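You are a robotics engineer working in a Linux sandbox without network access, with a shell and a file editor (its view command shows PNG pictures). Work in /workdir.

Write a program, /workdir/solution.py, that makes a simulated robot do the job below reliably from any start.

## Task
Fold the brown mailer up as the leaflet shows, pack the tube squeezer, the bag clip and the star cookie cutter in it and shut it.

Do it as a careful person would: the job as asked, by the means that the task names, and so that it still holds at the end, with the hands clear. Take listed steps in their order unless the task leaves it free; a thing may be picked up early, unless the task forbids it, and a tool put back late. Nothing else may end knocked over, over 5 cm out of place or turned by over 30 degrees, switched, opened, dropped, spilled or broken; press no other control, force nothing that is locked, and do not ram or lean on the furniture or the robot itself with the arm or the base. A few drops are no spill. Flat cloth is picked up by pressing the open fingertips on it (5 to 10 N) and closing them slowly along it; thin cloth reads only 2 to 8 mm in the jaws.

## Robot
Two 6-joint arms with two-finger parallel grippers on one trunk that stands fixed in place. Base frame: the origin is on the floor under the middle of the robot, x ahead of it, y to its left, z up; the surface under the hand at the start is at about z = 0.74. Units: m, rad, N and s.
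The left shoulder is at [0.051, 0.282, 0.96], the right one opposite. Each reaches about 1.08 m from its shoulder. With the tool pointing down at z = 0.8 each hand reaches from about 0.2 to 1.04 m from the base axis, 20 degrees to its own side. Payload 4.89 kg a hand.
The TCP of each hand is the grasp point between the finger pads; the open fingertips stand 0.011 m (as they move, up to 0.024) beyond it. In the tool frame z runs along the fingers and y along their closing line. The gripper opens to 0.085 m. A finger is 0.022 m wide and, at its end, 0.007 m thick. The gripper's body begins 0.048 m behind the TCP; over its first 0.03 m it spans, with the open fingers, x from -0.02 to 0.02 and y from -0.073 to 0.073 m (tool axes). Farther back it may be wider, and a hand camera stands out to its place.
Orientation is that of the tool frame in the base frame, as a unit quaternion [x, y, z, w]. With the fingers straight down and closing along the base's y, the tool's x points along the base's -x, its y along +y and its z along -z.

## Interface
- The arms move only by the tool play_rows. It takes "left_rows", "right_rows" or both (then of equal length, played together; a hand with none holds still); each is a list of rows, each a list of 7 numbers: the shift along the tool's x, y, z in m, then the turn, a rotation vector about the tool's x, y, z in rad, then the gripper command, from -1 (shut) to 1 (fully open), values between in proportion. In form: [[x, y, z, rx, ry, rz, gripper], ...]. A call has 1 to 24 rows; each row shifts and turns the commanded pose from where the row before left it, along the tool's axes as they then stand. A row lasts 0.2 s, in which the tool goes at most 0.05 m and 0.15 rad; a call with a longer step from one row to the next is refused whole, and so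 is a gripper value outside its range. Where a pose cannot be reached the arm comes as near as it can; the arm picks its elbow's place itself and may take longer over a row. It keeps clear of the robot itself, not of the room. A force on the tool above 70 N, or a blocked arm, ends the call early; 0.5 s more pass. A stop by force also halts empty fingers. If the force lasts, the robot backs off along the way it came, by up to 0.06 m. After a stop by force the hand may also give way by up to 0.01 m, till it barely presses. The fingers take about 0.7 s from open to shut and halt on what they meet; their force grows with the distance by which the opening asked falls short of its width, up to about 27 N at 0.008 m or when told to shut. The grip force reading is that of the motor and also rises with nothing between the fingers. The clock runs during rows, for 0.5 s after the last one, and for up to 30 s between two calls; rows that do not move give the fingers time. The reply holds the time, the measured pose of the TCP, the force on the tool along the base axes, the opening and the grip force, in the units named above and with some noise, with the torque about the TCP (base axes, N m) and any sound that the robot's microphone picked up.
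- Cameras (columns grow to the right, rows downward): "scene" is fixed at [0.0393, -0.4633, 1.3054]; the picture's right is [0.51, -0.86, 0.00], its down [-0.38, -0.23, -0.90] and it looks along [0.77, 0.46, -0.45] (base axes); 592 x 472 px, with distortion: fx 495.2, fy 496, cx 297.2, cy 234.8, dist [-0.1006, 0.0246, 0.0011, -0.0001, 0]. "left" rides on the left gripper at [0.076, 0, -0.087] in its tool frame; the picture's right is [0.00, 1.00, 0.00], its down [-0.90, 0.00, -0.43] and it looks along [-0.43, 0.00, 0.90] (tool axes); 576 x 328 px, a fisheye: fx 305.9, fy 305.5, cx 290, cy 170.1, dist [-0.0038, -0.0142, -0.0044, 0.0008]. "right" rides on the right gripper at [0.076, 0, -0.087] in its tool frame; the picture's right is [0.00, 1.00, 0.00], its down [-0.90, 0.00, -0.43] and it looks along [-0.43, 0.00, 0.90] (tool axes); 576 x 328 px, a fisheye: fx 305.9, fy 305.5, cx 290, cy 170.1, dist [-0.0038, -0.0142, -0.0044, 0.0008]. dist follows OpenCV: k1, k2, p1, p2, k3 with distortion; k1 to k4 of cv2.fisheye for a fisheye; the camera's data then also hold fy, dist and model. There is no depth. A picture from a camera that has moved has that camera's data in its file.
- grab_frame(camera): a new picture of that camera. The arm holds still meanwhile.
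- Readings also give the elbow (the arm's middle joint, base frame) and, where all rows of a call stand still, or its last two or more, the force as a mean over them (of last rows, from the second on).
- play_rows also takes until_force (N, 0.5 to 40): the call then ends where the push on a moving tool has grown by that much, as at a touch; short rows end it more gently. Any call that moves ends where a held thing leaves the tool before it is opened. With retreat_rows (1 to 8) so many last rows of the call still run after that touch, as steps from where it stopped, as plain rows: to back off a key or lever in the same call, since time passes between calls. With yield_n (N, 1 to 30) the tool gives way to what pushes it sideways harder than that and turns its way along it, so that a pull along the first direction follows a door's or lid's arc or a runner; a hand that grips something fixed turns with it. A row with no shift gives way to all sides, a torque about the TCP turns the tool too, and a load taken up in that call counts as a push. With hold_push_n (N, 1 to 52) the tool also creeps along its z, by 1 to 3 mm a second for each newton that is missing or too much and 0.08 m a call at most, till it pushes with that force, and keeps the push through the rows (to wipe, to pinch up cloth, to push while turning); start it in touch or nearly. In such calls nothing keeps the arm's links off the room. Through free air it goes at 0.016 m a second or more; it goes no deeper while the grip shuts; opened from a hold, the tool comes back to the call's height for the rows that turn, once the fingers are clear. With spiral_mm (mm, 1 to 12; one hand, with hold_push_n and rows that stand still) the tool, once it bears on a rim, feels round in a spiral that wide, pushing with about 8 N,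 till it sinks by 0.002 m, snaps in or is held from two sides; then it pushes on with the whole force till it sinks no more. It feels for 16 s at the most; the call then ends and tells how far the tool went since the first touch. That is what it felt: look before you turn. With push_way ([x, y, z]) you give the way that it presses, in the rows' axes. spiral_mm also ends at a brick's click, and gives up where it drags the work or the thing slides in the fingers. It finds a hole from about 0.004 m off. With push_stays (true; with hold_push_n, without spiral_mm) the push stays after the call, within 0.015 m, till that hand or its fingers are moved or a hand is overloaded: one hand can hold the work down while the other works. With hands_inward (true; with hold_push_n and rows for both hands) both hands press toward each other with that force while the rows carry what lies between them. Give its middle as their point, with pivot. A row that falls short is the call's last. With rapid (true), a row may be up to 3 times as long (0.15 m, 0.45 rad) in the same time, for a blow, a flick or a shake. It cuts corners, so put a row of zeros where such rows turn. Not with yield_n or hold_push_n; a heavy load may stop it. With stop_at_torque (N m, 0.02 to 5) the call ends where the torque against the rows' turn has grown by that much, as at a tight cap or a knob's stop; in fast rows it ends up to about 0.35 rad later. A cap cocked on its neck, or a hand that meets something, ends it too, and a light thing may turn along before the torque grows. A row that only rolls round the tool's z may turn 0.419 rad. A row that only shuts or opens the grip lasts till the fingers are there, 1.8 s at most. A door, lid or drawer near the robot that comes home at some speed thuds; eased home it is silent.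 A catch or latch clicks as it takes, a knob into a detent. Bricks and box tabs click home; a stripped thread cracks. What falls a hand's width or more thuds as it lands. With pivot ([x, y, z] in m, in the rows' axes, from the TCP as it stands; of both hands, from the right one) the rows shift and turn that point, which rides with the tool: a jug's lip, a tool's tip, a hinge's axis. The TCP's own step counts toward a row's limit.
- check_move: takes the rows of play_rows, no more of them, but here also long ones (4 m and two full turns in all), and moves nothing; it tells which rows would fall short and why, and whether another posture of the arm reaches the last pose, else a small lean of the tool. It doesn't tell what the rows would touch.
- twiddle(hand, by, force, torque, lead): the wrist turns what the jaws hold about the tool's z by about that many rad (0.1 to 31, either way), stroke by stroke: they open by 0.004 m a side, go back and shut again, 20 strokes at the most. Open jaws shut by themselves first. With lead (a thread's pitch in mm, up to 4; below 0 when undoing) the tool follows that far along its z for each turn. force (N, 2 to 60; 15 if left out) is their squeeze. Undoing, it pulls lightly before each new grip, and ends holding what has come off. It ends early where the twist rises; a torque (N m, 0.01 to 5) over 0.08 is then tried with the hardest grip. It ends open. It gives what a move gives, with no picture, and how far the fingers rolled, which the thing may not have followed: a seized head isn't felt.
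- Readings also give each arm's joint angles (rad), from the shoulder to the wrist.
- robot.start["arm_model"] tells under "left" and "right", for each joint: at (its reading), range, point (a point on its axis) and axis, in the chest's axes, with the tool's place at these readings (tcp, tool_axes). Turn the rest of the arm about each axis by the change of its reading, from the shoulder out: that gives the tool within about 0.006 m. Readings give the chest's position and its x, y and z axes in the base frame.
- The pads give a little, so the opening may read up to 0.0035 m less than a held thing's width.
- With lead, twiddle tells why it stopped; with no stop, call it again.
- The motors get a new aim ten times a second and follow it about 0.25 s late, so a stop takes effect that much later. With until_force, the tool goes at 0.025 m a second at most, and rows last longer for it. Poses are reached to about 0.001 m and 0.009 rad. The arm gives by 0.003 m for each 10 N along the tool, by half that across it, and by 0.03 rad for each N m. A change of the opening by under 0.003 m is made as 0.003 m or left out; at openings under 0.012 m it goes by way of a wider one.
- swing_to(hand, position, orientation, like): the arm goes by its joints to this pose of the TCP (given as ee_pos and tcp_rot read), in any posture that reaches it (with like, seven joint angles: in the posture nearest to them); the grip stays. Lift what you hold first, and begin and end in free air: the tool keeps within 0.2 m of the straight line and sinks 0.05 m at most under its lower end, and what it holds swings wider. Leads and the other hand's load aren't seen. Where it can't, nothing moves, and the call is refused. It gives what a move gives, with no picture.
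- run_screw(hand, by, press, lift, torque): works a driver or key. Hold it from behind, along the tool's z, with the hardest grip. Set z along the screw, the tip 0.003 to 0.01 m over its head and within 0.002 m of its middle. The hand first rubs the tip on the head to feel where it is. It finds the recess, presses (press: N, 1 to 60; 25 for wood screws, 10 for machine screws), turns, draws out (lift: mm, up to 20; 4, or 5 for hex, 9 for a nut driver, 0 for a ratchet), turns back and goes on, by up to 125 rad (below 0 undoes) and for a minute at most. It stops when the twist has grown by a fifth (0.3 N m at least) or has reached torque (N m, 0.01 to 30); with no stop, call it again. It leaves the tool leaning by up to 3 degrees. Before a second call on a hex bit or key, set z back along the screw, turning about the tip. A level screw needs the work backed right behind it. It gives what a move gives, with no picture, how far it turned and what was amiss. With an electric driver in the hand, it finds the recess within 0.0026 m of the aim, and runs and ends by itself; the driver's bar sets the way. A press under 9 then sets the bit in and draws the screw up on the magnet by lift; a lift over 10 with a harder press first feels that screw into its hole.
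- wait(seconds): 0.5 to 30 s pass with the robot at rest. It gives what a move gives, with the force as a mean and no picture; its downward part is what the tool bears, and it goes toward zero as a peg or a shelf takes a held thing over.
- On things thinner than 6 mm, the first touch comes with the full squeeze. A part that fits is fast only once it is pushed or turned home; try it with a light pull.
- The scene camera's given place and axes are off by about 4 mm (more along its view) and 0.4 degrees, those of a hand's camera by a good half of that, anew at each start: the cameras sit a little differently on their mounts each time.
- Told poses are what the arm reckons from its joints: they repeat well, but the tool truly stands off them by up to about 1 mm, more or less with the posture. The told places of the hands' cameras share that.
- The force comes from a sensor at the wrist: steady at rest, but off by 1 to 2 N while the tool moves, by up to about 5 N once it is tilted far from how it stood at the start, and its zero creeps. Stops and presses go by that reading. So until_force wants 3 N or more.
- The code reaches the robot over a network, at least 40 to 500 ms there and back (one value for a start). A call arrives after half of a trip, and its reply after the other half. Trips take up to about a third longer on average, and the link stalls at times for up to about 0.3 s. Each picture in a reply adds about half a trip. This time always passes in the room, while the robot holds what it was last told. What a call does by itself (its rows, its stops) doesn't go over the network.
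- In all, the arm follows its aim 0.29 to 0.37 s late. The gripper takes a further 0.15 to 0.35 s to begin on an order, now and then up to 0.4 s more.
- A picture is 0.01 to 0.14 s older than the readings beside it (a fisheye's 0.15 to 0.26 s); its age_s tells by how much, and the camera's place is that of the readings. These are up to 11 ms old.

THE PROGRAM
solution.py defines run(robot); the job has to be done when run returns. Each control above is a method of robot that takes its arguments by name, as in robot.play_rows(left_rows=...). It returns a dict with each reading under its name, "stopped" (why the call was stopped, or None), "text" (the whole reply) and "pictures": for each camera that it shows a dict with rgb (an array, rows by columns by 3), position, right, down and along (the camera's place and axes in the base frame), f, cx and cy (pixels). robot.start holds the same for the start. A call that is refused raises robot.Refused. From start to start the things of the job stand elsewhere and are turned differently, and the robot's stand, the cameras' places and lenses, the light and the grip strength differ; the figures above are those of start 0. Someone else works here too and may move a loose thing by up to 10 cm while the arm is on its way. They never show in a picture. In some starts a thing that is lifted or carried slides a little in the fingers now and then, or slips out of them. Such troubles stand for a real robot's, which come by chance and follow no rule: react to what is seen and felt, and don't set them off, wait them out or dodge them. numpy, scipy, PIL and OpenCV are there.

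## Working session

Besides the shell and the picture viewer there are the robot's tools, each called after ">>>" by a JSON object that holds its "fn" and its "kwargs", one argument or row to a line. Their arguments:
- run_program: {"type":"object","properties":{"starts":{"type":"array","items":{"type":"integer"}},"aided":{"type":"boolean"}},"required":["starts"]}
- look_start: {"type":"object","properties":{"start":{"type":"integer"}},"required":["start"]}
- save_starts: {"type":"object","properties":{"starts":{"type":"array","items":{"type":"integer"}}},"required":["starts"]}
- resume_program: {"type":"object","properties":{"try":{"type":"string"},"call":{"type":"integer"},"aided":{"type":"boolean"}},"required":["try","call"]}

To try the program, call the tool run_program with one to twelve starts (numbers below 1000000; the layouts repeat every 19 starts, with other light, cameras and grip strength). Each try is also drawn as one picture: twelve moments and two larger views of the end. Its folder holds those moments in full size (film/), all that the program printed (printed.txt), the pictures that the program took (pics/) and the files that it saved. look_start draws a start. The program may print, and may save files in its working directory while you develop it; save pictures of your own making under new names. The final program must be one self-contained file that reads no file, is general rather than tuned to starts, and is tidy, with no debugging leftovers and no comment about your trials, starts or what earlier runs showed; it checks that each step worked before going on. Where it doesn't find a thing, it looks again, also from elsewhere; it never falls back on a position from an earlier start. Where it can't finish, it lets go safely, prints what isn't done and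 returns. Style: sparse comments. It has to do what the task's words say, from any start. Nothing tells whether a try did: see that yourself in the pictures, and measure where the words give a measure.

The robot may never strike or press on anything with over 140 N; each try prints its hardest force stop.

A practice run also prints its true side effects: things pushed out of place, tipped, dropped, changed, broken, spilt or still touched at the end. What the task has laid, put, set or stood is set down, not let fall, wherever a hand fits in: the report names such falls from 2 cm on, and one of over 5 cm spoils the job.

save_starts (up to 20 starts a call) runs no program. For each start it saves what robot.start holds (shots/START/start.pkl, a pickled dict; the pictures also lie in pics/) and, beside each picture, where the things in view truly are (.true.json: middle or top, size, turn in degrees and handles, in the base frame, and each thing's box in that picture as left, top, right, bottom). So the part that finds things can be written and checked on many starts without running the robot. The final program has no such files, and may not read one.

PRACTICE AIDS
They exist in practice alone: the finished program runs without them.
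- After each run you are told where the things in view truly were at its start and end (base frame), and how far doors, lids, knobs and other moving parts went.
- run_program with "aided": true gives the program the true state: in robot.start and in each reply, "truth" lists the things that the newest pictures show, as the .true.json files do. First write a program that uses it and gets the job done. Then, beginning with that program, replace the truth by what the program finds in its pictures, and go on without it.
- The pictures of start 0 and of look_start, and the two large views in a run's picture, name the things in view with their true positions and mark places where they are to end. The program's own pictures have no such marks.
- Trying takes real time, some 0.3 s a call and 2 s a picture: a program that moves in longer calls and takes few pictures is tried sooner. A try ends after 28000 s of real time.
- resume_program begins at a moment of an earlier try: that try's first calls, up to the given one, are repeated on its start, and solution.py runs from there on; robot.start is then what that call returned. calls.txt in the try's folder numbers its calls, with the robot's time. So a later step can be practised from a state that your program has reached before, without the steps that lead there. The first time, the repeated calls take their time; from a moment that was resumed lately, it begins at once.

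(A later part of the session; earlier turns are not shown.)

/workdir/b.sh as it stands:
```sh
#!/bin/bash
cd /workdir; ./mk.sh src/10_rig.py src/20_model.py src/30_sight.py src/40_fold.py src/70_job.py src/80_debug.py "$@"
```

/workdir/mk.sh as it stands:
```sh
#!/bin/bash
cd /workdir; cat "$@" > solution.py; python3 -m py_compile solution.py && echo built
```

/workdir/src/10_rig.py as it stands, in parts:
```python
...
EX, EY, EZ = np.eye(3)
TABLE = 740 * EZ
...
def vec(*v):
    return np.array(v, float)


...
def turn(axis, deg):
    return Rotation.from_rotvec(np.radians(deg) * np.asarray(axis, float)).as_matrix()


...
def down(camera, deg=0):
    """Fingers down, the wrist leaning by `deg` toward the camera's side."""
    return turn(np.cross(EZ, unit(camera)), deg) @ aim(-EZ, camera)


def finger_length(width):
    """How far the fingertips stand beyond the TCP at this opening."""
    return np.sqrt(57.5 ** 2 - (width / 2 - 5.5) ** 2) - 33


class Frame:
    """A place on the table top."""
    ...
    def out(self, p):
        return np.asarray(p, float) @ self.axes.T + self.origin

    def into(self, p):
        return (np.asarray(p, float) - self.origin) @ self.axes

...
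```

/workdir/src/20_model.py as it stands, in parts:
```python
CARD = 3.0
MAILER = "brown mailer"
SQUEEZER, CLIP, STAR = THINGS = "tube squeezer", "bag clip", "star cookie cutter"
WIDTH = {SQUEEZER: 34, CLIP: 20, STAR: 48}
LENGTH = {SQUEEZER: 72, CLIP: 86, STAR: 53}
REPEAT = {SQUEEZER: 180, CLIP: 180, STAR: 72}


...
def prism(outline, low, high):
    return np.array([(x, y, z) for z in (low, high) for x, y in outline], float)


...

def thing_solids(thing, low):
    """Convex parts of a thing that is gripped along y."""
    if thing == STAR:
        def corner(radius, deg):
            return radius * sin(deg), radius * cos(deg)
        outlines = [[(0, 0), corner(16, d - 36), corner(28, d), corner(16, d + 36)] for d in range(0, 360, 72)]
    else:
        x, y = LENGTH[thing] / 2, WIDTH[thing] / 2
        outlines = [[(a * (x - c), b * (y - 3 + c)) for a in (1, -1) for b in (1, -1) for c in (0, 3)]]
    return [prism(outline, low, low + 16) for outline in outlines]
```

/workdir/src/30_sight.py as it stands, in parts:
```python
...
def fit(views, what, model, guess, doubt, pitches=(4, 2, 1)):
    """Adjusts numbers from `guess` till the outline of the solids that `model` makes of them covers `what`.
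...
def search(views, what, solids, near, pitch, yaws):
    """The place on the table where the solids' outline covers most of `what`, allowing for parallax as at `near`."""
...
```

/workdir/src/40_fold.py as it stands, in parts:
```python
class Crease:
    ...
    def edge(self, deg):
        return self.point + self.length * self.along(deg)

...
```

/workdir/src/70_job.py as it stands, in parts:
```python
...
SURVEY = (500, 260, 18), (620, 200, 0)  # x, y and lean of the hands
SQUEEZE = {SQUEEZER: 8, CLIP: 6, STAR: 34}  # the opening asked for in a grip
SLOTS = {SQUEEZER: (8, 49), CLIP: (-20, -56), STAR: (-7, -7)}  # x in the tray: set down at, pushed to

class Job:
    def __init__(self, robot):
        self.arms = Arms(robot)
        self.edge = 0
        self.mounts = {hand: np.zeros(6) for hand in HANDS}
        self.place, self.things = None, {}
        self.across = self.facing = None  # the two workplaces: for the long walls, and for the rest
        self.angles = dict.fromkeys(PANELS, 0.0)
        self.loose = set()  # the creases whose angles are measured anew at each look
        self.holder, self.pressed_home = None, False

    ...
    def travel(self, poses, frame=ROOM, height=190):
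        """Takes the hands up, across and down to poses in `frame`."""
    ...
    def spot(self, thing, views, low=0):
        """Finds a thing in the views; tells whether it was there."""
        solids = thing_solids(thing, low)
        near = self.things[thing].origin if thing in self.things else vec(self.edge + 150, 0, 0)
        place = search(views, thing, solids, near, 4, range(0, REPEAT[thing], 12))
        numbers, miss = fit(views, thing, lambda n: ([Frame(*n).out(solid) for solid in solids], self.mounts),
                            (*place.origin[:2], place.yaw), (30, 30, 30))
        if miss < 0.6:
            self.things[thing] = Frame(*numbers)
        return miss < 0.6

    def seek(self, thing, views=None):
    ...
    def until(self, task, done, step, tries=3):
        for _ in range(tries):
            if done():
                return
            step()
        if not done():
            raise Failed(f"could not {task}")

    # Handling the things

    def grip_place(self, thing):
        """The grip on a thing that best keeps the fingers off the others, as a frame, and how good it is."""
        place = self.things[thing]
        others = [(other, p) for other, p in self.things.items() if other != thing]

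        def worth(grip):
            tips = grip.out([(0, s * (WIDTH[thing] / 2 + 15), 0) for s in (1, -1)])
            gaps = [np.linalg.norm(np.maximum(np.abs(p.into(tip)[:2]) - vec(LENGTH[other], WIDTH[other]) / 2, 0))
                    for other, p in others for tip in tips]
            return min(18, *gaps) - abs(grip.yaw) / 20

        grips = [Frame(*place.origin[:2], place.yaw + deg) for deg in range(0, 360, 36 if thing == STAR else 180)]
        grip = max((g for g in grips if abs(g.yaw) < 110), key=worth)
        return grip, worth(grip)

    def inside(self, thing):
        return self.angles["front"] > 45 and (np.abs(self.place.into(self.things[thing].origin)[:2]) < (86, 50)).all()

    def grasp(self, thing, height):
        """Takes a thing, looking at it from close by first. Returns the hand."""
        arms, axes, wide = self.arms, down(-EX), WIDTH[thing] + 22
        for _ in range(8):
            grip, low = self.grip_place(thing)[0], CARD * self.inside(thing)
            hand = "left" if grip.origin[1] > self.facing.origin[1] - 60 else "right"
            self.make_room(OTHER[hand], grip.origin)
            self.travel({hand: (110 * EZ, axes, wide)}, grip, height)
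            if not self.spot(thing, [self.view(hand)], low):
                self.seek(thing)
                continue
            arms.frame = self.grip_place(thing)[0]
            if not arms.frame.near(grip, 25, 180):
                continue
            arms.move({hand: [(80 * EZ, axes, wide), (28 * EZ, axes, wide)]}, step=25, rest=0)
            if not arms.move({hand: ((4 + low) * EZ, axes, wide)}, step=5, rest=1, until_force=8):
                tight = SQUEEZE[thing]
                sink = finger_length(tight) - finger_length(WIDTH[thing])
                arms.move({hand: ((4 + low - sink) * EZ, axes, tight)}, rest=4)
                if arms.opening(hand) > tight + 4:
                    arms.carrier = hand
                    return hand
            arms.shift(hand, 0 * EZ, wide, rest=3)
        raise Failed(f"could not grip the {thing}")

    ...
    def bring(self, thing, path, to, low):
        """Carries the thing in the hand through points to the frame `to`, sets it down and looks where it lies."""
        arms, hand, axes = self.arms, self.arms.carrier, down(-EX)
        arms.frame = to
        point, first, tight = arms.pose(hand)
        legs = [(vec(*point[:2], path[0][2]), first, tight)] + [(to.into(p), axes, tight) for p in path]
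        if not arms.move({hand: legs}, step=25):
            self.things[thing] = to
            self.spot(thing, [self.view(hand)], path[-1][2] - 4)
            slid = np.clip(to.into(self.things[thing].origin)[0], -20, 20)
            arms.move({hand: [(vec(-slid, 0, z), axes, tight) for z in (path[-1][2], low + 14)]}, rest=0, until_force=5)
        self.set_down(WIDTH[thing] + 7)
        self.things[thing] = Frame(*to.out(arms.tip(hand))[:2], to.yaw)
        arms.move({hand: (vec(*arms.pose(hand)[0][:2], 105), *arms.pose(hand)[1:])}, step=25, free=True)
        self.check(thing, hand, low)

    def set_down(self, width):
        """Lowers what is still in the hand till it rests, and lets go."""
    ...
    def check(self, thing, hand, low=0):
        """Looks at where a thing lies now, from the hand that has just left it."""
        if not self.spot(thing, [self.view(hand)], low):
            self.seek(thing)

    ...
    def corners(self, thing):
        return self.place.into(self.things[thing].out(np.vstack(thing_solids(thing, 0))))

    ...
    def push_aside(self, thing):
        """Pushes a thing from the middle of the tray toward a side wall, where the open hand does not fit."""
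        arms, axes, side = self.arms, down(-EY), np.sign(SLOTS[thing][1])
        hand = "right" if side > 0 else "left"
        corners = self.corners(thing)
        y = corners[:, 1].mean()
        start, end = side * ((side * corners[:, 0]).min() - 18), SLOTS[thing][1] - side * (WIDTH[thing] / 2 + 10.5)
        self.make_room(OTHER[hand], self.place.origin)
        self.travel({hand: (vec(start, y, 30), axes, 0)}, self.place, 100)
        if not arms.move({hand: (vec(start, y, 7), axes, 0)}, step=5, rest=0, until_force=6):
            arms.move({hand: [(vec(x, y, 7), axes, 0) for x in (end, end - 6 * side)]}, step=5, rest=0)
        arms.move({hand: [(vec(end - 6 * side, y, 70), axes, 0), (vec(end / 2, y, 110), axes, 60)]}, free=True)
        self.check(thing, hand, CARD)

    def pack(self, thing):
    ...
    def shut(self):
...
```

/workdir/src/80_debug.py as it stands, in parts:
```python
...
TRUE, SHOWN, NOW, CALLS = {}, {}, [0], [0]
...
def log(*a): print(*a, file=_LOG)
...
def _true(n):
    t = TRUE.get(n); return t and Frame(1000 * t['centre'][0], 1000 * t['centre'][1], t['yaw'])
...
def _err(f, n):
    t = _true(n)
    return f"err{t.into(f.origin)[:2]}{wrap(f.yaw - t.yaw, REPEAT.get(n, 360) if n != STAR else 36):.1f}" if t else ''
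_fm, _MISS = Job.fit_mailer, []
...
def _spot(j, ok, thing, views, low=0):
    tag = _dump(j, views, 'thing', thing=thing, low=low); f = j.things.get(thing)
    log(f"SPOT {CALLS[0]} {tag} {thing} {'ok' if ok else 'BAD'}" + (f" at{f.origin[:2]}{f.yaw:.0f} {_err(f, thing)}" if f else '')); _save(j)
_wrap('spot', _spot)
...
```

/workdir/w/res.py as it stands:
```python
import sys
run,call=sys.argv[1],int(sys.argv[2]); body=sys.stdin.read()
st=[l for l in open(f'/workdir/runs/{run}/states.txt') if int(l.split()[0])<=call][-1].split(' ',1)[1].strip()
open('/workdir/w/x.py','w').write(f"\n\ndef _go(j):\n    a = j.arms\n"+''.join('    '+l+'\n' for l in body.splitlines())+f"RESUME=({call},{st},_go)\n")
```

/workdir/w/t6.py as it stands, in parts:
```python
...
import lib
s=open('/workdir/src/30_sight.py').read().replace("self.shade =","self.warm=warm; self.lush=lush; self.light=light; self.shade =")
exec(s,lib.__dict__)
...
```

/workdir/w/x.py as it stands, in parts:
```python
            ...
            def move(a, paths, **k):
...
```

```bash
cd /workdir; grep 'RESULT\|SPOT\|Error\|limit\|BAD' runs/053_start24/log.txt | sed 's/cpu.*err//' | cut -c1-130; cat runs/053_start24/printed.txt
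```

```text
SPOT 336 v002 tube squeezer ok at[ 509.8 -353.8]47 err[0.7 0.4]0.2
RESULT drop tube squeezer 125 [123.2 -10.8   8. ] -179.0
SPOT 346 v003 tube squeezer ok at[475.5  -4.5]2 err[1.5 0.5]1.0
SPOT 363 v006 tube squeezer ok at[477.   -4.4]2 err[0.  0.4]0.6
SPOT 368 v007 tube squeezer ok at[493.8 176.2]-0 err[-0.8 -0.2]-0.5
SPOT 373 v008 tube squeezer ok at[491.9 177.1]-1 err[ 0.1 -0.1]-0.6
SPOT 379 v009 tube squeezer ok at[490.6 133.4]-2 err[0.3 0.6]0.4
RESULT packed tube squeezer [51.  3. 11.] 178.0 379
SPOT 396 v012 bag clip ok at[436.6 519.6]-0 err[1.4 0.4]-0.0
RESULT drop bag clip 104 [-124.9  -23.3    8. ] 148.0
SPOT 406 v013 bag clip ok at[465.9 245.5]149 err[2.1 0.7]0.6
SPOT 423 v016 bag clip ok at[466.7 244.7]148 err[1.  0.9]0.5
SPOT 428 v017 bag clip ok at[496.9  75.9]-180 err[1.1 0.1]0.1
SPOT 433 v018 bag clip ok at[496.4  75.6]0 err[-0.4  0.4]0.2
SPOT 439 v019 bag clip ok at[495.8 112.7]1 err[ 0.1 -0.7]0.1
RESULT packed bag clip [-56.   5.  11.] -179.0 439
SPOT 456 v022 star cookie cutter ok at[554.1 523.7]36 err[0.1 3. ]0.6
RESULT drop star cookie cutter 108 [-146.7   61.2   23. ] 5.0
SPOT 466 v023 star cookie cutter ok at[554.2 279.7]7 err[ 2.3 12.6]2.4
SPOT 483 v026 star cookie cutter BAD at[554.2 279.7]7 err[ 2.3 12.6]2.4
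SPOT 489 v027 star cookie cutter BAD at[554.2 279.7]7 err[ 2.3 12.6]2.4
SPOT 495 v028 star cookie cutter BAD at[554.2 279.7]7 err[ 2.3 12.6]2.4
SPOT 501 v029 star cookie cutter BAD at[554.2 279.7]7 err[ 2.3 12.6]2.4
Failed the star cookie cutter cannot be found
end 503 1044.1
```

```bash
cd /workdir; python3 - <<'E'
def sub(f,a,b,n=1):
    s=open(f).read(); assert s.count(a)==n,(f,a,s.count(a)); open(f,'w').write(s.replace(a,b))
F,J,S,M='src/40_fold.py','src/70_job.py','src/30_sight.py','src/20_model.py'
sub(M,'''REPEAT = {SQUEEZER: 180, CLIP: 180, STAR: 72}
''','''HEIGHT = 16
''')
sub(M,'def thing_solids(thing, low):','def thing_solids(thing, low, on_edge):')
sub(M,'''    return [prism(outline, low, low + 16) for outline in outlines]
''','''    solids = np.array([prism(outline, -HEIGHT / 2, HEIGHT / 2) for outline in outlines]) @ turn(EX, 90 * on_edge).T
    return solids + (low - solids[..., 2].min()) * EZ
''')
sub(J,'''SQUEEZE = {SQUEEZER: 8, CLIP: 6, STAR: 34}  # the opening asked for in a grip
''','')
sub(J,'''        self.place, self.things = None, {}
''','''        self.place, self.things = None, {}
        self.fallen, self.on_edge = set(), dict.fromkeys(THINGS, False)
''')
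sub(J,'''        """Finds a thing in the views; tells whether it was there."""
        solids = thing_solids(thing, low)
        near = self.things[thing].origin if thing in self.things else vec(self.edge + 150, 0, 0)
        place = search(views, thing, solids, near, 4, range(0, REPEAT[thing], 12))
        numbers, miss = fit(views, thing, lambda n: ([Frame(*n).out(solid) for solid in solids], self.mounts),
                            (*place.origin[:2], place.yaw), (30, 30, 30))
        if miss < 0.6:
            self.things[thing] = Frame(*numbers)
        return miss < 0.6
''','''        """Finds a thing in the views; tells whether it was there. One that has fallen may stand on its edge."""
        near = self.things[thing].origin if thing in self.things else vec(self.edge + 150, 0, 0)
        fits = []
        for on_edge in {False, thing in self.fallen}:
            solids = thing_solids(thing, low, on_edge)
            place = search(views, thing, solids, near, 4, range(0, 72 if thing == STAR and not on_edge else 180, 12))
            numbers, miss = fit(views, thing, lambda n: (Frame(*n).out(solids), self.mounts),
                                (*place.origin[:2], place.yaw), (30, 30, 30))
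            fits.append((miss + 0.1 * on_edge, on_edge, Frame(*numbers)))
        miss, on_edge, place = min(fits)
        if miss < 0.6:
            self.things[thing], self.on_edge[thing] = place, on_edge
        return miss < 0.6
''')
sub(J,'''    # Handling the things

''','''    # Handling the things

    def width(self, thing):
        return HEIGHT if self.on_edge[thing] else WIDTH[thing]

''')
sub(J,'s * (WIDTH[thing] / 2 + 15)','s * (self.width(thing) / 2 + 15)')
sub(J,'''        grips = [Frame(*place.origin[:2], place.yaw + deg) for deg in range(0, 360, 36 if thing == STAR else 180)]
''','''        step = 36 if thing == STAR and not self.on_edge[thing] else 180
        grips = [Frame(*place.origin[:2], place.yaw + deg) for deg in range(0, 360, step)]
''')
sub(J,'''        arms, axes, wide = self.arms, down(-EX), WIDTH[thing] + 22
        for _ in range(8):
            grip, low = self.grip_place(thing)[0], CARD * self.inside(thing)
''','''        arms, axes = self.arms, down(-EX)
        for _ in range(8):
            grip, low = self.grip_place(thing)[0], CARD * self.inside(thing)
''')
sub(J,'self.travel({hand: (110 * EZ, axes, wide)}, grip, height)','self.travel({hand: (110 * EZ, axes, WIDTH[thing] + 22)}, grip, height)')
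sub(J,'''            arms.move({hand: [(80 * EZ, axes, wide), (28 * EZ, axes, wide)]}, step=25, rest=0)
''','''            wide, tight = self.width(thing) + 22, self.width(thing) - 14
            arms.move({hand: [(80 * EZ, axes, wide), (28 * EZ, axes, wide)]}, step=25, rest=0)
''')
sub(J,'''                tight = SQUEEZE[thing]
                sink = finger_length(tight) - finger_length(WIDTH[thing])
''','''                sink = finger_length(tight) - finger_length(self.width(thing))
''')
sub(J,'''        if not arms.move({hand: legs}, step=25):
            self.things[thing] = to
''','''        if arms.move({hand: legs}, step=25):
            self.fallen.add(thing)
        else:
            self.things[thing] = to
''')
sub(J,'self.set_down(WIDTH[thing] + 7)','self.set_down(tight + 21)')
sub(J,'np.vstack(thing_solids(thing, 0))','np.vstack(thing_solids(thing, 0, self.on_edge[thing]))')
sub(J,'side * (WIDTH[thing] / 2 + 10.5)','side * (self.width(thing) / 2 + 10.5)')
sub('src/80_debug.py',"REPEAT.get(n, 360) if n != STAR else 36","{STAR: 36, MAILER: 360}.get(n, 180)")
sub('src/80_debug.py',"""{'ok' if ok else 'BAD'}" + (f" at""","""{'ok' if ok else 'BAD'}{' EDGE' * j.on_edge[thing]}" + (f" at""")
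E
grep -n 'REPEAT\|WIDTH' src/[1-7]*.py | cut -c1-140; awk 'length>120' src/[1-7]*.py; w/drop.sh 049_start24 330 101 112 108
```

```text
src/20_model.py:6:WIDTH = {SQUEEZER: 34, CLIP: 20, STAR: 48}
src/20_model.py:66:        x, y = LENGTH[thing] / 2, WIDTH[thing] / 2
src/70_job.py:170:        return HEIGHT if self.on_edge[thing] else WIDTH[thing]
src/70_job.py:179:            gaps = [np.linalg.norm(np.maximum(np.abs(p.into(tip)[:2]) - vec(LENGTH[other], WIDTH[other]) / 2, 0))
src/70_job.py:198:            self.travel({hand: (110 * EZ, axes, WIDTH[thing] + 22)}, grip, height)
built
```

>>> {"fn": "resume_program", "kwargs": {
  "try": "049_start24",
  "call": 330,
  "aided": true
}}

```text
start 24: the program ran to its end; ended at 1091 s after 189 calls; force stops 0; side effects: none; picture: runs/054_start24/film.png
truly, at the start (base frame, m): brown mailer middle [0.494, 0.082, 0.741], turned -110.0 degrees; tube squeezer middle [0.51, -0.353, 0.748], turned -133.0 degrees; brown mailer inside top [0.498, 0.081, 0.743], turned -110.0 degrees; bag clip middle [0.578, 0.367, 0.748], turned -178.0 degrees; star cookie cutter middle [0.771, 0.164, 0.748], turned 139.0 degrees; brown mailer left inner wall middle [0.561, 0.264, 0.741], turned to -0.0 degrees (shut 90.0, open 0.0); brown mailer left wall top middle [0.55, 0.232, 0.741], turned to -0.0 degrees (shut 90.0, open 0.0); leaflet middle [0.811, -0.285, 0.873], turned -100.0 degrees; brown mailer left outer wall middle [0.538, 0.2, 0.741], turned to -0.0 degrees (shut 90.0, open 0.0); brown mailer left front ear middle [0.457, 0.216, 0.741], turned to -0.0 degrees (shut 90.0, open 0.0); brown mailer left back ear middle [0.61, 0.16, 0.741], turned to 0.0 degrees (shut 90.0, open 0.0); brown mailer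 right lid wing middle [0.612, -0.073, 0.741], turned to 0.0 degrees (shut 90.0, open 0.0); brown mailer right back ear middle [0.532, -0.051, 0.741], turned to 0.0 degrees (shut 90.0, open 0.0); brown mailer left lid wing middle [0.685, 0.124, 0.741], turned to 0.0 degrees (shut 90.0, open 0.0); brown mailer tuck flap middle [0.722, -0.001, 0.741], turned to -0.0 degrees (shut 90.0, open 0.0); brown mailer right inner wall middle [0.428, -0.1, 0.741], turned to -0.0 degrees (shut 90.0, open 0.0)
truly, at the end (base frame, m): brown mailer left wall top middle [0.492, 0.179, 0.805], turned to 87.3 degrees (shut 90.0, open 0.0); brown mailer right wall top middle [0.492, -0.002, 0.804], turned to 93.2 degrees (shut 90.0, open 0.0); brown mailer left lid wing middle [0.494, 0.167, 0.779], turned to 98.6 degrees (shut 90.0, open 0.0); brown mailer right lid wing middle [0.493, 0.01, 0.779], turned to 98.1 degrees (shut 90.0, open 0.0); brown mailer left outer wall middle [0.492, 0.182, 0.773], turned to 89.6 degrees (shut 90.0, open 0.0); brown mailer left inner wall middle [0.492, 0.175, 0.774], turned to 92.0 degrees (shut 90.0, open 0.0); brown mailer right outer wall middle [0.492, -0.005, 0.773], turned to 89.6 degrees (shut 90.0, open 0.0); brown mailer right inner wall middle [0.492, 0.002, 0.773], turned to 86.2 degrees (shut 90.0, open 0.0); brown mailer lid middle [0.492, 0.088, 0.802], turned to 91.5 degrees (shut 90.0, open 0.0); brown mailer back wall middle [0.543, 0.088, 0.773], turned to 91.1 degrees (shut 90.0, open 0.0); brown mailer front wall middle [0.44, 0.089, 0.773], turned to 89.2 degrees (shut 90.0, open 0.0); leaflet middle [0.811, -0.285, 0.873], turned -100.0 degrees
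truly, parts that move: brown mailer left inner wall turns from 90 (shut) to 0 (open) degrees: -0 at the start, -0 to 92 on the way, 92 at the end; brown mailer left wall top turns from 90 (shut) to 0 (open) degrees: -0 at the start, -0 to 87.9 on the way, 87.3 at the end; brown mailer left outer wall turns from 90 (shut) to 0 (open) degrees: -0 at the start, -0 to 89.6 on the way, 89.6 at the end; brown mailer left front ear turns from 90 (shut) to 0 (open) degrees: -0 at the start, -0 to 89.4 on the way, 89.4 at the end; brown mailer left back ear turns from 90 (shut) to 0 (open) degrees: 0 at the start, 0 to 89.5 on the way, 89.5 at the end; brown mailer right lid wing turns from 90 (shut) to 0 (open) degrees: 0 at the start, 0 to 98.2 on the way, 98.1 at the end; brown mailer right back ear turns from 90 (shut) to 0 (open) degrees: 0 at the start, 0 to 90.1 on the way, 90 at the end; brown mailer left lid wing turns from 90 (shut) to 0 (open) degrees: 0 at the start, 0 to 98.8 on the way, 98.6 at the end
end 519 1089.7
```

```bash
cd /workdir; grep 'RESULT\|SPOT\|Error\|limit\|BAD' runs/054_start24/log.txt | sed 's/cpu.*err//' | cut -c1-130; cat runs/054_start24/printed.txt
```

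```text
SPOT 336 v002 tube squeezer ok at[ 510.1 -354. ]47 err[0.6 0.8]0.3
RESULT drop tube squeezer 101 [180.1 -20.    8. ] -132.0
SPOT 346 v003 tube squeezer ok at[467.  -59.9]48 err[-0.1 -1.5]-0.2
SPOT 351 v005 tube squeezer ok at[468.3 -61.1]48 err[-0.2  0.3]0.2
SPOT 356 v006 tube squeezer ok at[492.3 111.3]-0 err[-1.3  0.7]-0.3
SPOT 361 v007 tube squeezer ok at[490.1 111.2]0 err[-0.1 -0.2]0.0
SPOT 367 v008 tube squeezer ok at[489.6  68.3]-2 err[0.4 0.7]-0.5
RESULT packed tube squeezer [50.  3. 11.] 179.0 367
SPOT 372 v010 bag clip ok at[436.2 519.7]1 err[1.8 0.3]0.5
RESULT drop bag clip 112 [-114.3  -13.1    8. ] -178.0
SPOT 382 v011 bag clip ok at[471.9 232.5]2 err[2.1 0.5]-0.0
SPOT 399 v014 bag clip ok at[473.1 232.7]2 err[0.9 0.3]0.0
SPOT 404 v015 bag clip ok at[492.3  62.8]0 err[0.7 0.2]0.4
SPOT 409 v016 bag clip ok at[493.1  62.3]0 err[-0.1 -0.3]0.4
SPOT 415 v017 bag clip ok EDGE at[492.2  99.4]2 err[ 0.8 -0.5]0.6
RESULT packed bag clip [-56.   5.  11.] -179.0 415
SPOT 432 v020 star cookie cutter ok at[553.7 523.7]36 err[0.4 3.2]0.7
RESULT drop star cookie cutter 108 [-153.7  -12.1    8. ] -145.0
SPOT 442 v021 star cookie cutter ok at[476.  276.1]0 err[ 1.2 -3.5]1.1
SPOT 459 v024 star cookie cutter ok at[477.3 276.7]-0 err[-0.1 -3.2]0.5
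SPOT 464 v025 star cookie cutter ok at[500.1  89.1]0 err[-2.9 -0.5]0.3
SPOT 469 v026 star cookie cutter ok at[493.   89.4]0 err[-0.6 -2.5]0.4
RESULT packed star cookie cutter [-1.  2. 11.] -144.0 469
SPOT 476 v028 tube squeezer ok at[495.   33.3]-2 err[-1.1  0.7]-1.0
SPOT 477 v029 bag clip ok EDGE at[496.6 145.4]1 err[ 0.4 -1.4]0.1
SPOT 478 v030 star cookie cutter ok at[493.1  89.5]1 err[-0.7 -2.5]0.5
RESULT lid 91.5
end 519 1089.7
```

```bash
cd /workdir; python3 w/res.py 053_start24 466 <<'E'
j.fallen.add(STAR)
j.check(STAR, "left")
j.pack(STAR)
log('RESULT packed', _true(MAILER).into(1000 * vec(*TRUE[STAR]['centre']) - TABLE), TRUE[STAR]['yaw'], CALLS[0])
j.shut()
log('RESULT lid', TRUE['lid']['now'])
E
./b.sh w/x.py
```

```text
built
```

>>> {"fn": "resume_program", "kwargs": {
  "try": "053_start24",
  "call": 466,
  "aided": true
}}

```text
start 24: the program ran to its end; ended at 1163 s after 89 calls; force stops 0; side effects: none; picture: runs/055_start24/film.png
truly, at the start (base frame, m): brown mailer middle [0.494, 0.082, 0.741], turned -110.0 degrees; tube squeezer middle [0.51, -0.353, 0.748], turned -133.0 degrees; brown mailer inside top [0.498, 0.081, 0.743], turned -110.0 degrees; bag clip middle [0.578, 0.367, 0.748], turned -178.0 degrees; star cookie cutter middle [0.771, 0.164, 0.748], turned 139.0 degrees; brown mailer left inner wall middle [0.561, 0.264, 0.741], turned to -0.0 degrees (shut 90.0, open 0.0); brown mailer left wall top middle [0.55, 0.232, 0.741], turned to -0.0 degrees (shut 90.0, open 0.0); leaflet middle [0.811, -0.285, 0.873], turned -100.0 degrees; brown mailer left outer wall middle [0.538, 0.2, 0.741], turned to -0.0 degrees (shut 90.0, open 0.0); brown mailer left front ear middle [0.457, 0.216, 0.741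], turned to -0.0 degrees (shut 90.0, open 0.0); brown mailer left back ear middle [0.61, 0.16, 0.741], turned to 0.0 degrees (shut 90.0, open 0.0); brown mailer right lid wing middle [0.612, -0.073, 0.741], turned to 0.0 degrees (shut 90.0, open 0.0); brown mailer right back ear middle [0.532, -0.051, 0.741], turned to 0.0 degrees (shut 90.0, open 0.0); brown mailer left lid wing middle [0.685, 0.124, 0.741], turned to 0.0 degrees (shut 90.0, open 0.0); brown mailer tuck flap middle [0.722, -0.001, 0.741], turned to -0.0 degrees (shut 90.0, open 0.0); brown mailer right inner wall middle [0.428, -0.1, 0.741], turned to -0.0 degrees (shut 90.0, open 0.0)
truly, at the end (base frame, m): brown mailer left wall top middle [0.491, 0.213, 0.805], turned to 87.4 degrees (shut 90.0, open 0.0); brown mailer right wall top middle [0.489, 0.032, 0.804], turned to 93.3 degrees (shut 90.0, open 0.0); brown mailer left lid wing middle [0.492, 0.201, 0.779], turned to 98.6 degrees (shut 90.0, open 0.0); brown mailer right lid wing middle [0.491, 0.044, 0.779], turned to 98.0 degrees (shut 90.0, open 0.0); brown mailer left outer wall middle [0.491, 0.216, 0.773], turned to 89.6 degrees (shut 90.0, open 0.0); brown mailer right outer wall middle [0.489, 0.029, 0.773], turned to 89.6 degrees (shut 90.0, open 0.0); brown mailer left inner wall middle [0.491, 0.209, 0.774], turned to 91.9 degrees (shut 90.0, open 0.0); brown mailer right inner wall middle [0.489, 0.036, 0.773], turned to 86.0 degrees (shut 90.0, open 0.0); brown mailer lid middle [0.49, 0.122, 0.802], turned to 91.5 degrees (shut 90.0, open 0.0); brown mailer back wall middle [0.541, 0.122, 0.773], turned to 91.1 degrees (shut 90.0, open 0.0); brown mailer front wall middle [0.438, 0.123, 0.773], turned to 89.3 degrees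 (shut 90.0, open 0.0); leaflet middle [0.811, -0.285, 0.873], turned -100.0 degrees
truly, parts that move: brown mailer left inner wall turns from 90 (shut) to 0 (open) degrees: -0 at the start, -0 to 91.9 on the way, 91.9 at the end; brown mailer left wall top turns from 90 (shut) to 0 (open) degrees: -0 at the start, -0 to 87.9 on the way, 87.4 at the end; brown mailer left outer wall turns from 90 (shut) to 0 (open) degrees: -0 at the start, -0 to 89.6 on the way, 89.6 at the end; brown mailer left front ear turns from 90 (shut) to 0 (open) degrees: -0 at the start, -0 to -0 on the way, -0 at the end; brown mailer left back ear turns from 90 (shut) to 0 (open) degrees: 0 at the start, 0 to 89.5 on the way, 89.5 at the end; brown mailer right lid wing turns from 90 (shut) to 0 (open) degrees: 0 at the start, 0 to 98.2 on the way, 98 at the end; brown mailer right back ear turns from 90 (shut) to 0 (open) degrees: 0 at the start, 0 to 90.5 on the way, 90 at the end; brown mailer left lid wing turns from 90 (shut) to 0 (open) degrees: 0 at the start, 0 to 98.8 on the way, 98.6 at the end
end 555 1162.4
```

```bash
cd /workdir; grep 'RESULT\|SPOT\|Error\|limit\|BAD\|^  miss\|grasp:\|bring:' runs/055_start24/log.txt | sed 's/cpu.*err//' | cut -c1-130; cat runs/055_start24/printed.txt
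```

```text
  miss 0.44
  miss 0.06
SPOT 468 v001 star cookie cutter ok EDGE at[556.1 266.2]6 err[ 3.  -1.1]0.7
  miss 0.83
  miss 0.1
SPOT 485 v004 star cookie cutter ok EDGE at[555.6 266.9]6 err[ 2.6 -0.3]0.6
486 1024s grasp:887<put_in l[ 0.2 -0.4 28.1] F[0 0 1] w38
487 1026s grasp:888<put_in l[-0.3 -0.3  4.2] F[0 0 1] w38
488 1028s grasp:890<put_in l[-0.2 -0.4  3.6] F[0 0 1] w16
489 1033s bring:910<put_in l[ 0.7 -0.1 76.2] F[0 0 1] w16 cutter@494,83,-1
  miss 0.44
  miss 0.26
SPOT 490 v005 star cookie cutter ok EDGE at[490.9  90.5]60 err[-3.3  7.4]-11.2
491 1036s bring:916<put_in l[ 5.3 -0.3 17.1] F[0 0 1] w16 cutter@498,83,-1
494 1042s bring:919<put_in l[  5.5   0.1 105.1] F[-1  0  1] w23
  miss 0.83
  miss 0.1
SPOT 495 v006 star cookie cutter ok EDGE at[500.7  82.9]-0 err[ 2.7 -0.1]-0.3
RESULT packed [-6.  7. 26.] 0.0 495
  miss 0.2
SPOT 502 v008 tube squeezer ok at[494.5  25.5]178 err[-0.5  0.5]-0.7
  miss 0.3
SPOT 503 v009 bag clip ok at[496.2 134.3]2 err[-0.2 -1.3]0.5
  miss 0.82
  miss 0.11
SPOT 504 v010 star cookie cutter ok EDGE at[501.1  83.1]0 err[3.1 0.1]0.2
RESULT lid 91.5
end 555 1162.4
```

```bash
cd /workdir; cp -r src old/src_055; ./mk.sh src/10_rig.py src/20_model.py src/30_sight.py src/40_fold.py src/70_job.py; wc solution.py; grep -n '#' solution.py; sed -n '/^MIDDLE/,/# Looking/p;/def grasp/,/def in_the_way/p;/def drag/,/def lay_across/p;/def put_in/,/def push_aside/p' solution.py; python3 - <<'E'
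import ast,collections
t=ast.parse(open('/workdir/solution.py').read())
names=collections.Counter(n.id for n in ast.walk(t) if isinstance(n,ast.Name) and isinstance(n.ctx,ast.Load))
attrs=collections.Counter(n.attr for n in ast.walk(t) if isinstance(n,ast.Attribute))
for n in ast.walk(t):
    if isinstance(n,ast.FunctionDef):
        if not n.name.startswith('__') and not names[n.name] and not attrs[n.name]: print('unused fn',n.name)
        used={m.id for m in ast.walk(n) if isinstance(m,ast.Name) and isinstance(m.ctx,ast.Load)}
        for a in n.args.args:
            if a.arg not in used and a.arg!='self': print('unused arg',n.name,a.arg)
        for m in ast.walk(n):
            if isinstance(m,ast.Name) and isinstance(m.ctx,ast.Store) and m.id not in used and m.id!='_': print('unused var',n.name,m.id)
for n in t.body:
    if isinstance(n,ast.Assign):
        for m in ast.walk(n):
            if isinstance(m,ast.Name) and isinstance(m.ctx,ast.Store) and not names[m.id]: print('unused const',m.id)
E
```

```text
built
 1249  7371 58212 solution.py
687:SURVEY = (500, 260, 18), (620, 200, 0)  # x, y and lean of the hands
688:SLOTS = {SQUEEZER: (8, 49), CLIP: (-20, -56), STAR: (-7, -7)}  # x in the tray: set down at, pushed to
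698:        self.across = self.facing = None  # the two workplaces: for the long walls, and for the rest
700:        self.loose = set()  # the creases whose angles are measured anew at each look
703:    # Looking
848:    # Handling the things
958:    # Placing and holding the mailer
1048:    # Folding
1146:    # Packing and shutting
1160:        if not self.inside(thing) and abs(x) < 170 and abs(y) < 130:  # no room for the hand beside the tray
MIDDLE = vec(0, 46, 0)
DRAG_SPOTS = np.array([(s * x, y, 0) for s in (1, -1) for x, y in (
    (190, 0), (125, 0), (110, -80), (110, 80), (106, 172), (45, 240), (45, -83), (50, 165), (60, 0))])
SURVEY = (500, 260, 18), (620, 200, 0)  # x, y and lean of the hands
SLOTS = {SQUEEZER: (8, 49), CLIP: (-20, -56), STAR: (-7, -7)}  # x in the tray: set down at, pushed to


class Job:
    def __init__(self, robot):
        self.arms = Arms(robot)
        self.edge = 0
        self.mounts = {hand: np.zeros(6) for hand in HANDS}
        self.place, self.things = None, {}
        self.fallen, self.on_edge = set(), dict.fromkeys(THINGS, False)
        self.across = self.facing = None  # the two workplaces: for the long walls, and for the rest
        self.angles = dict.fromkeys(PANELS, 0.0)
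        self.loose = set()  # the creases whose angles are measured anew at each look
        self.holder, self.pressed_home = None, False

    # Looking
    def grasp(self, thing, height):
        """Takes a thing, looking at it from close by first. Returns the hand."""
        arms, axes = self.arms, down(-EX)
        for _ in range(8):
            grip, low = self.grip_place(thing)[0], CARD * self.inside(thing)
            hand = "left" if grip.origin[1] > self.facing.origin[1] - 60 else "right"
            self.make_room(OTHER[hand], grip.origin)
            self.travel({hand: (110 * EZ, axes, WIDTH[thing] + 22)}, grip, height)
            if not self.spot(thing, [self.view(hand)], low):
                self.seek(thing)
                continue
            arms.frame = self.grip_place(thing)[0]
            if not arms.frame.near(grip, 25, 180):
                continue
            wide, tight = self.width(thing) + 22, self.width(thing) - 14
            arms.move({hand: [(80 * EZ, axes, wide), (28 * EZ, axes, wide)]}, step=25, rest=0)
            if not arms.move({hand: ((4 + low) * EZ, axes, wide)}, step=5, rest=1, until_force=8):
                sink = finger_length(tight) - finger_length(self.width(thing))
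                arms.move({hand: ((4 + low - sink) * EZ, axes, tight)}, rest=4)
                if arms.opening(hand) > tight + 4:
                    arms.carrier = hand
                    return hand
            arms.shift(hand, 0 * EZ, wide, rest=3)
        raise Failed(f"could not grip the {thing}")

    def make_room(self, hand, point):
        """Moves an idle hand up and aside if it is near a point."""
        self.arms.frame = ROOM
        tip = self.arms.pose(hand)[0]
        if (tip[1] - point[1]) * SIDE[hand] < 260:
            self.travel({hand: (vec(min(tip[0], 650), point[1] + 300 * SIDE[hand], 260), down(-EX), OPEN)})

    def bring(self, thing, path, to, low):
        """Carries the thing in the hand through points to the frame `to`, sets it down and looks where it lies."""
        arms, hand, axes = self.arms, self.arms.carrier, down(-EX)
        arms.frame = to
        point, first, tight = arms.pose(hand)
        legs = [(vec(*point[:2], path[0][2]), first, tight)] + [(to.into(p), axes, tight) for p in path]
        if arms.move({hand: legs}, step=25):
            self.fallen.add(thing)
        else:
            self.things[thing] = to
            self.spot(thing, [self.view(hand)], path[-1][2] - 4)
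            slid = np.clip(to.into(self.things[thing].origin)[0], -20, 20)
            arms.move({hand: [(vec(-slid, 0, z), axes, tight) for z in (path[-1][2], low + 14)]}, rest=0, until_force=5)
        self.set_down(tight + 21)
        self.things[thing] = Frame(*to.out(arms.tip(hand))[:2], to.yaw)
        arms.move({hand: (vec(*arms.pose(hand)[0][:2], 105), *arms.pose(hand)[1:])}, step=25, free=True)
        self.check(thing, hand, low)

    def set_down(self, width):
        """Lowers what is still in the hand till it rests, and lets go."""
        arms = self.arms
        hand, arms.carrier = arms.carrier, None
        point, axes, tight = arms.pose(hand)
        if arms.opening(hand) > tight + 4:
            arms.move({hand: (vec(*point[:2], 1.5), axes, tight)}, step=2.5, rest=1, until_force=4)
        arms.shift(hand, 0 * EZ, width, rest=3)

    def in_the_way(self, thing):
    def drag(self):
        """Slides and turns the flat blank toward the workplace under two fingers."""
        arms, now, course = self.arms, self.place, self.course()
        spin = np.clip(1.08 * wrap(self.across.yaw - now.yaw), -65, 65)
        way = [(point, 0) for point in course] + [(course[-1], deg) for deg in np.linspace(0, spin, 7)[1:]]
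        tracks = np.stack([point + (DRAG_SPOTS - MIDDLE) @ turn(EZ, now.yaw + deg).T for point, deg in way], axis=1)
        tracks = [t for t in tracks if t[:, 0].min() > self.edge + 20 and t[:, 0].max() < min(self.edge + 400, 900)]
        if len(tracks) < 2:
            raise Failed("the blank is out of reach")

        def worth(pair):
            reach = max(np.linalg.norm(t[:, :2] - (51, 282 * SIDE[hand]), axis=1).max() for hand, t in zip(HANDS, pair))
            return (pair[0] - pair[1])[:, 1].min() - 2 * max(reach - 820, 0)

        pair = max(((a, b) for a in tracks for b in tracks), key=worth)

        def poses(index, heights):
            return {hand: [(track[i] + z * EZ, turn(EZ, way[i][1] - spin / 2) @ down(-EX), 0) for i in index]
                    for hand, track, z in zip(HANDS, pair, heights)}

        self.travel({hand: path[0] for hand, path in poses([0], (12, 12)).items()}, height=100)
        arms.move(poses([0], (-1.5, -1.5)), step=4)
        even = [np.clip(0.3 * (arms.force(hand)[2] - 6) - 1.5, -3.5, 1) for hand in HANDS]
        arms.move(poses(range(len(way)), even), step=3)
        arms.move({hand: (arms.pose(hand)[0] + 40 * EZ, *arms.pose(hand)[1:]) for hand in HANDS}, step=15, rest=0)
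        self.place = Frame(*(course[-1] - turn(EZ, now.yaw + spin) @ MIDDLE)[:2], now.yaw + spin)
        self.look()

    def lay_across(self):
    def put_in(self, thing):
        self.look()
        self.bring_to(self.facing)
        x, y, _ = self.place.into(self.things[thing].origin)
        if not self.inside(thing) and abs(x) < 170 and abs(y) < 130:  # no room for the hand beside the tray
            self.slide(Frame(*self.place.out((x - np.copysign(190, x), 0, 0))[:2], self.place.yaw))
        hand = self.grasp(thing, 190)
        x, y = SLOTS[thing][0], 3.5
        path = [(x, y, 88)]
        if not self.inside(thing):
            out = outward(hand)[0]
            far = np.linalg.norm(self.things[thing].origin - self.place.origin) > 240
            path = [(190 * out, -14, 32 if far else 88), (150 * out, -14, 88), (x, -14, 88), (x, y, 76)]
        to = Frame(*self.place.out((x, y, 0))[:2], self.place.yaw + 90)
        self.bring(thing, self.place.out(path), to, CARD)

    def push_aside(self, thing):
unused fn run
```

```bash
cd /workdir; sed -i 's/^        self.edge = 0$/        self.edge = 0  # x of the table'"'"'s front edge/' src/70_job.py; ./mk.sh src/10_rig.py src/20_model.py src/30_sight.py src/40_fold.py src/70_job.py; grep -n 'self.edge = ' solution.py; cp solution.py old/final_a.py; md5sum solution.py
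```

```text
built
268:        self.hand, self.picture, self.balls, self.edge = hand, picture, balls, edge
694:        self.edge = 0  # x of the table's front edge
829:            self.edge = table_edge(views)
f392b4c5c7c35d2053dfb22098b7fe64  solution.py
```

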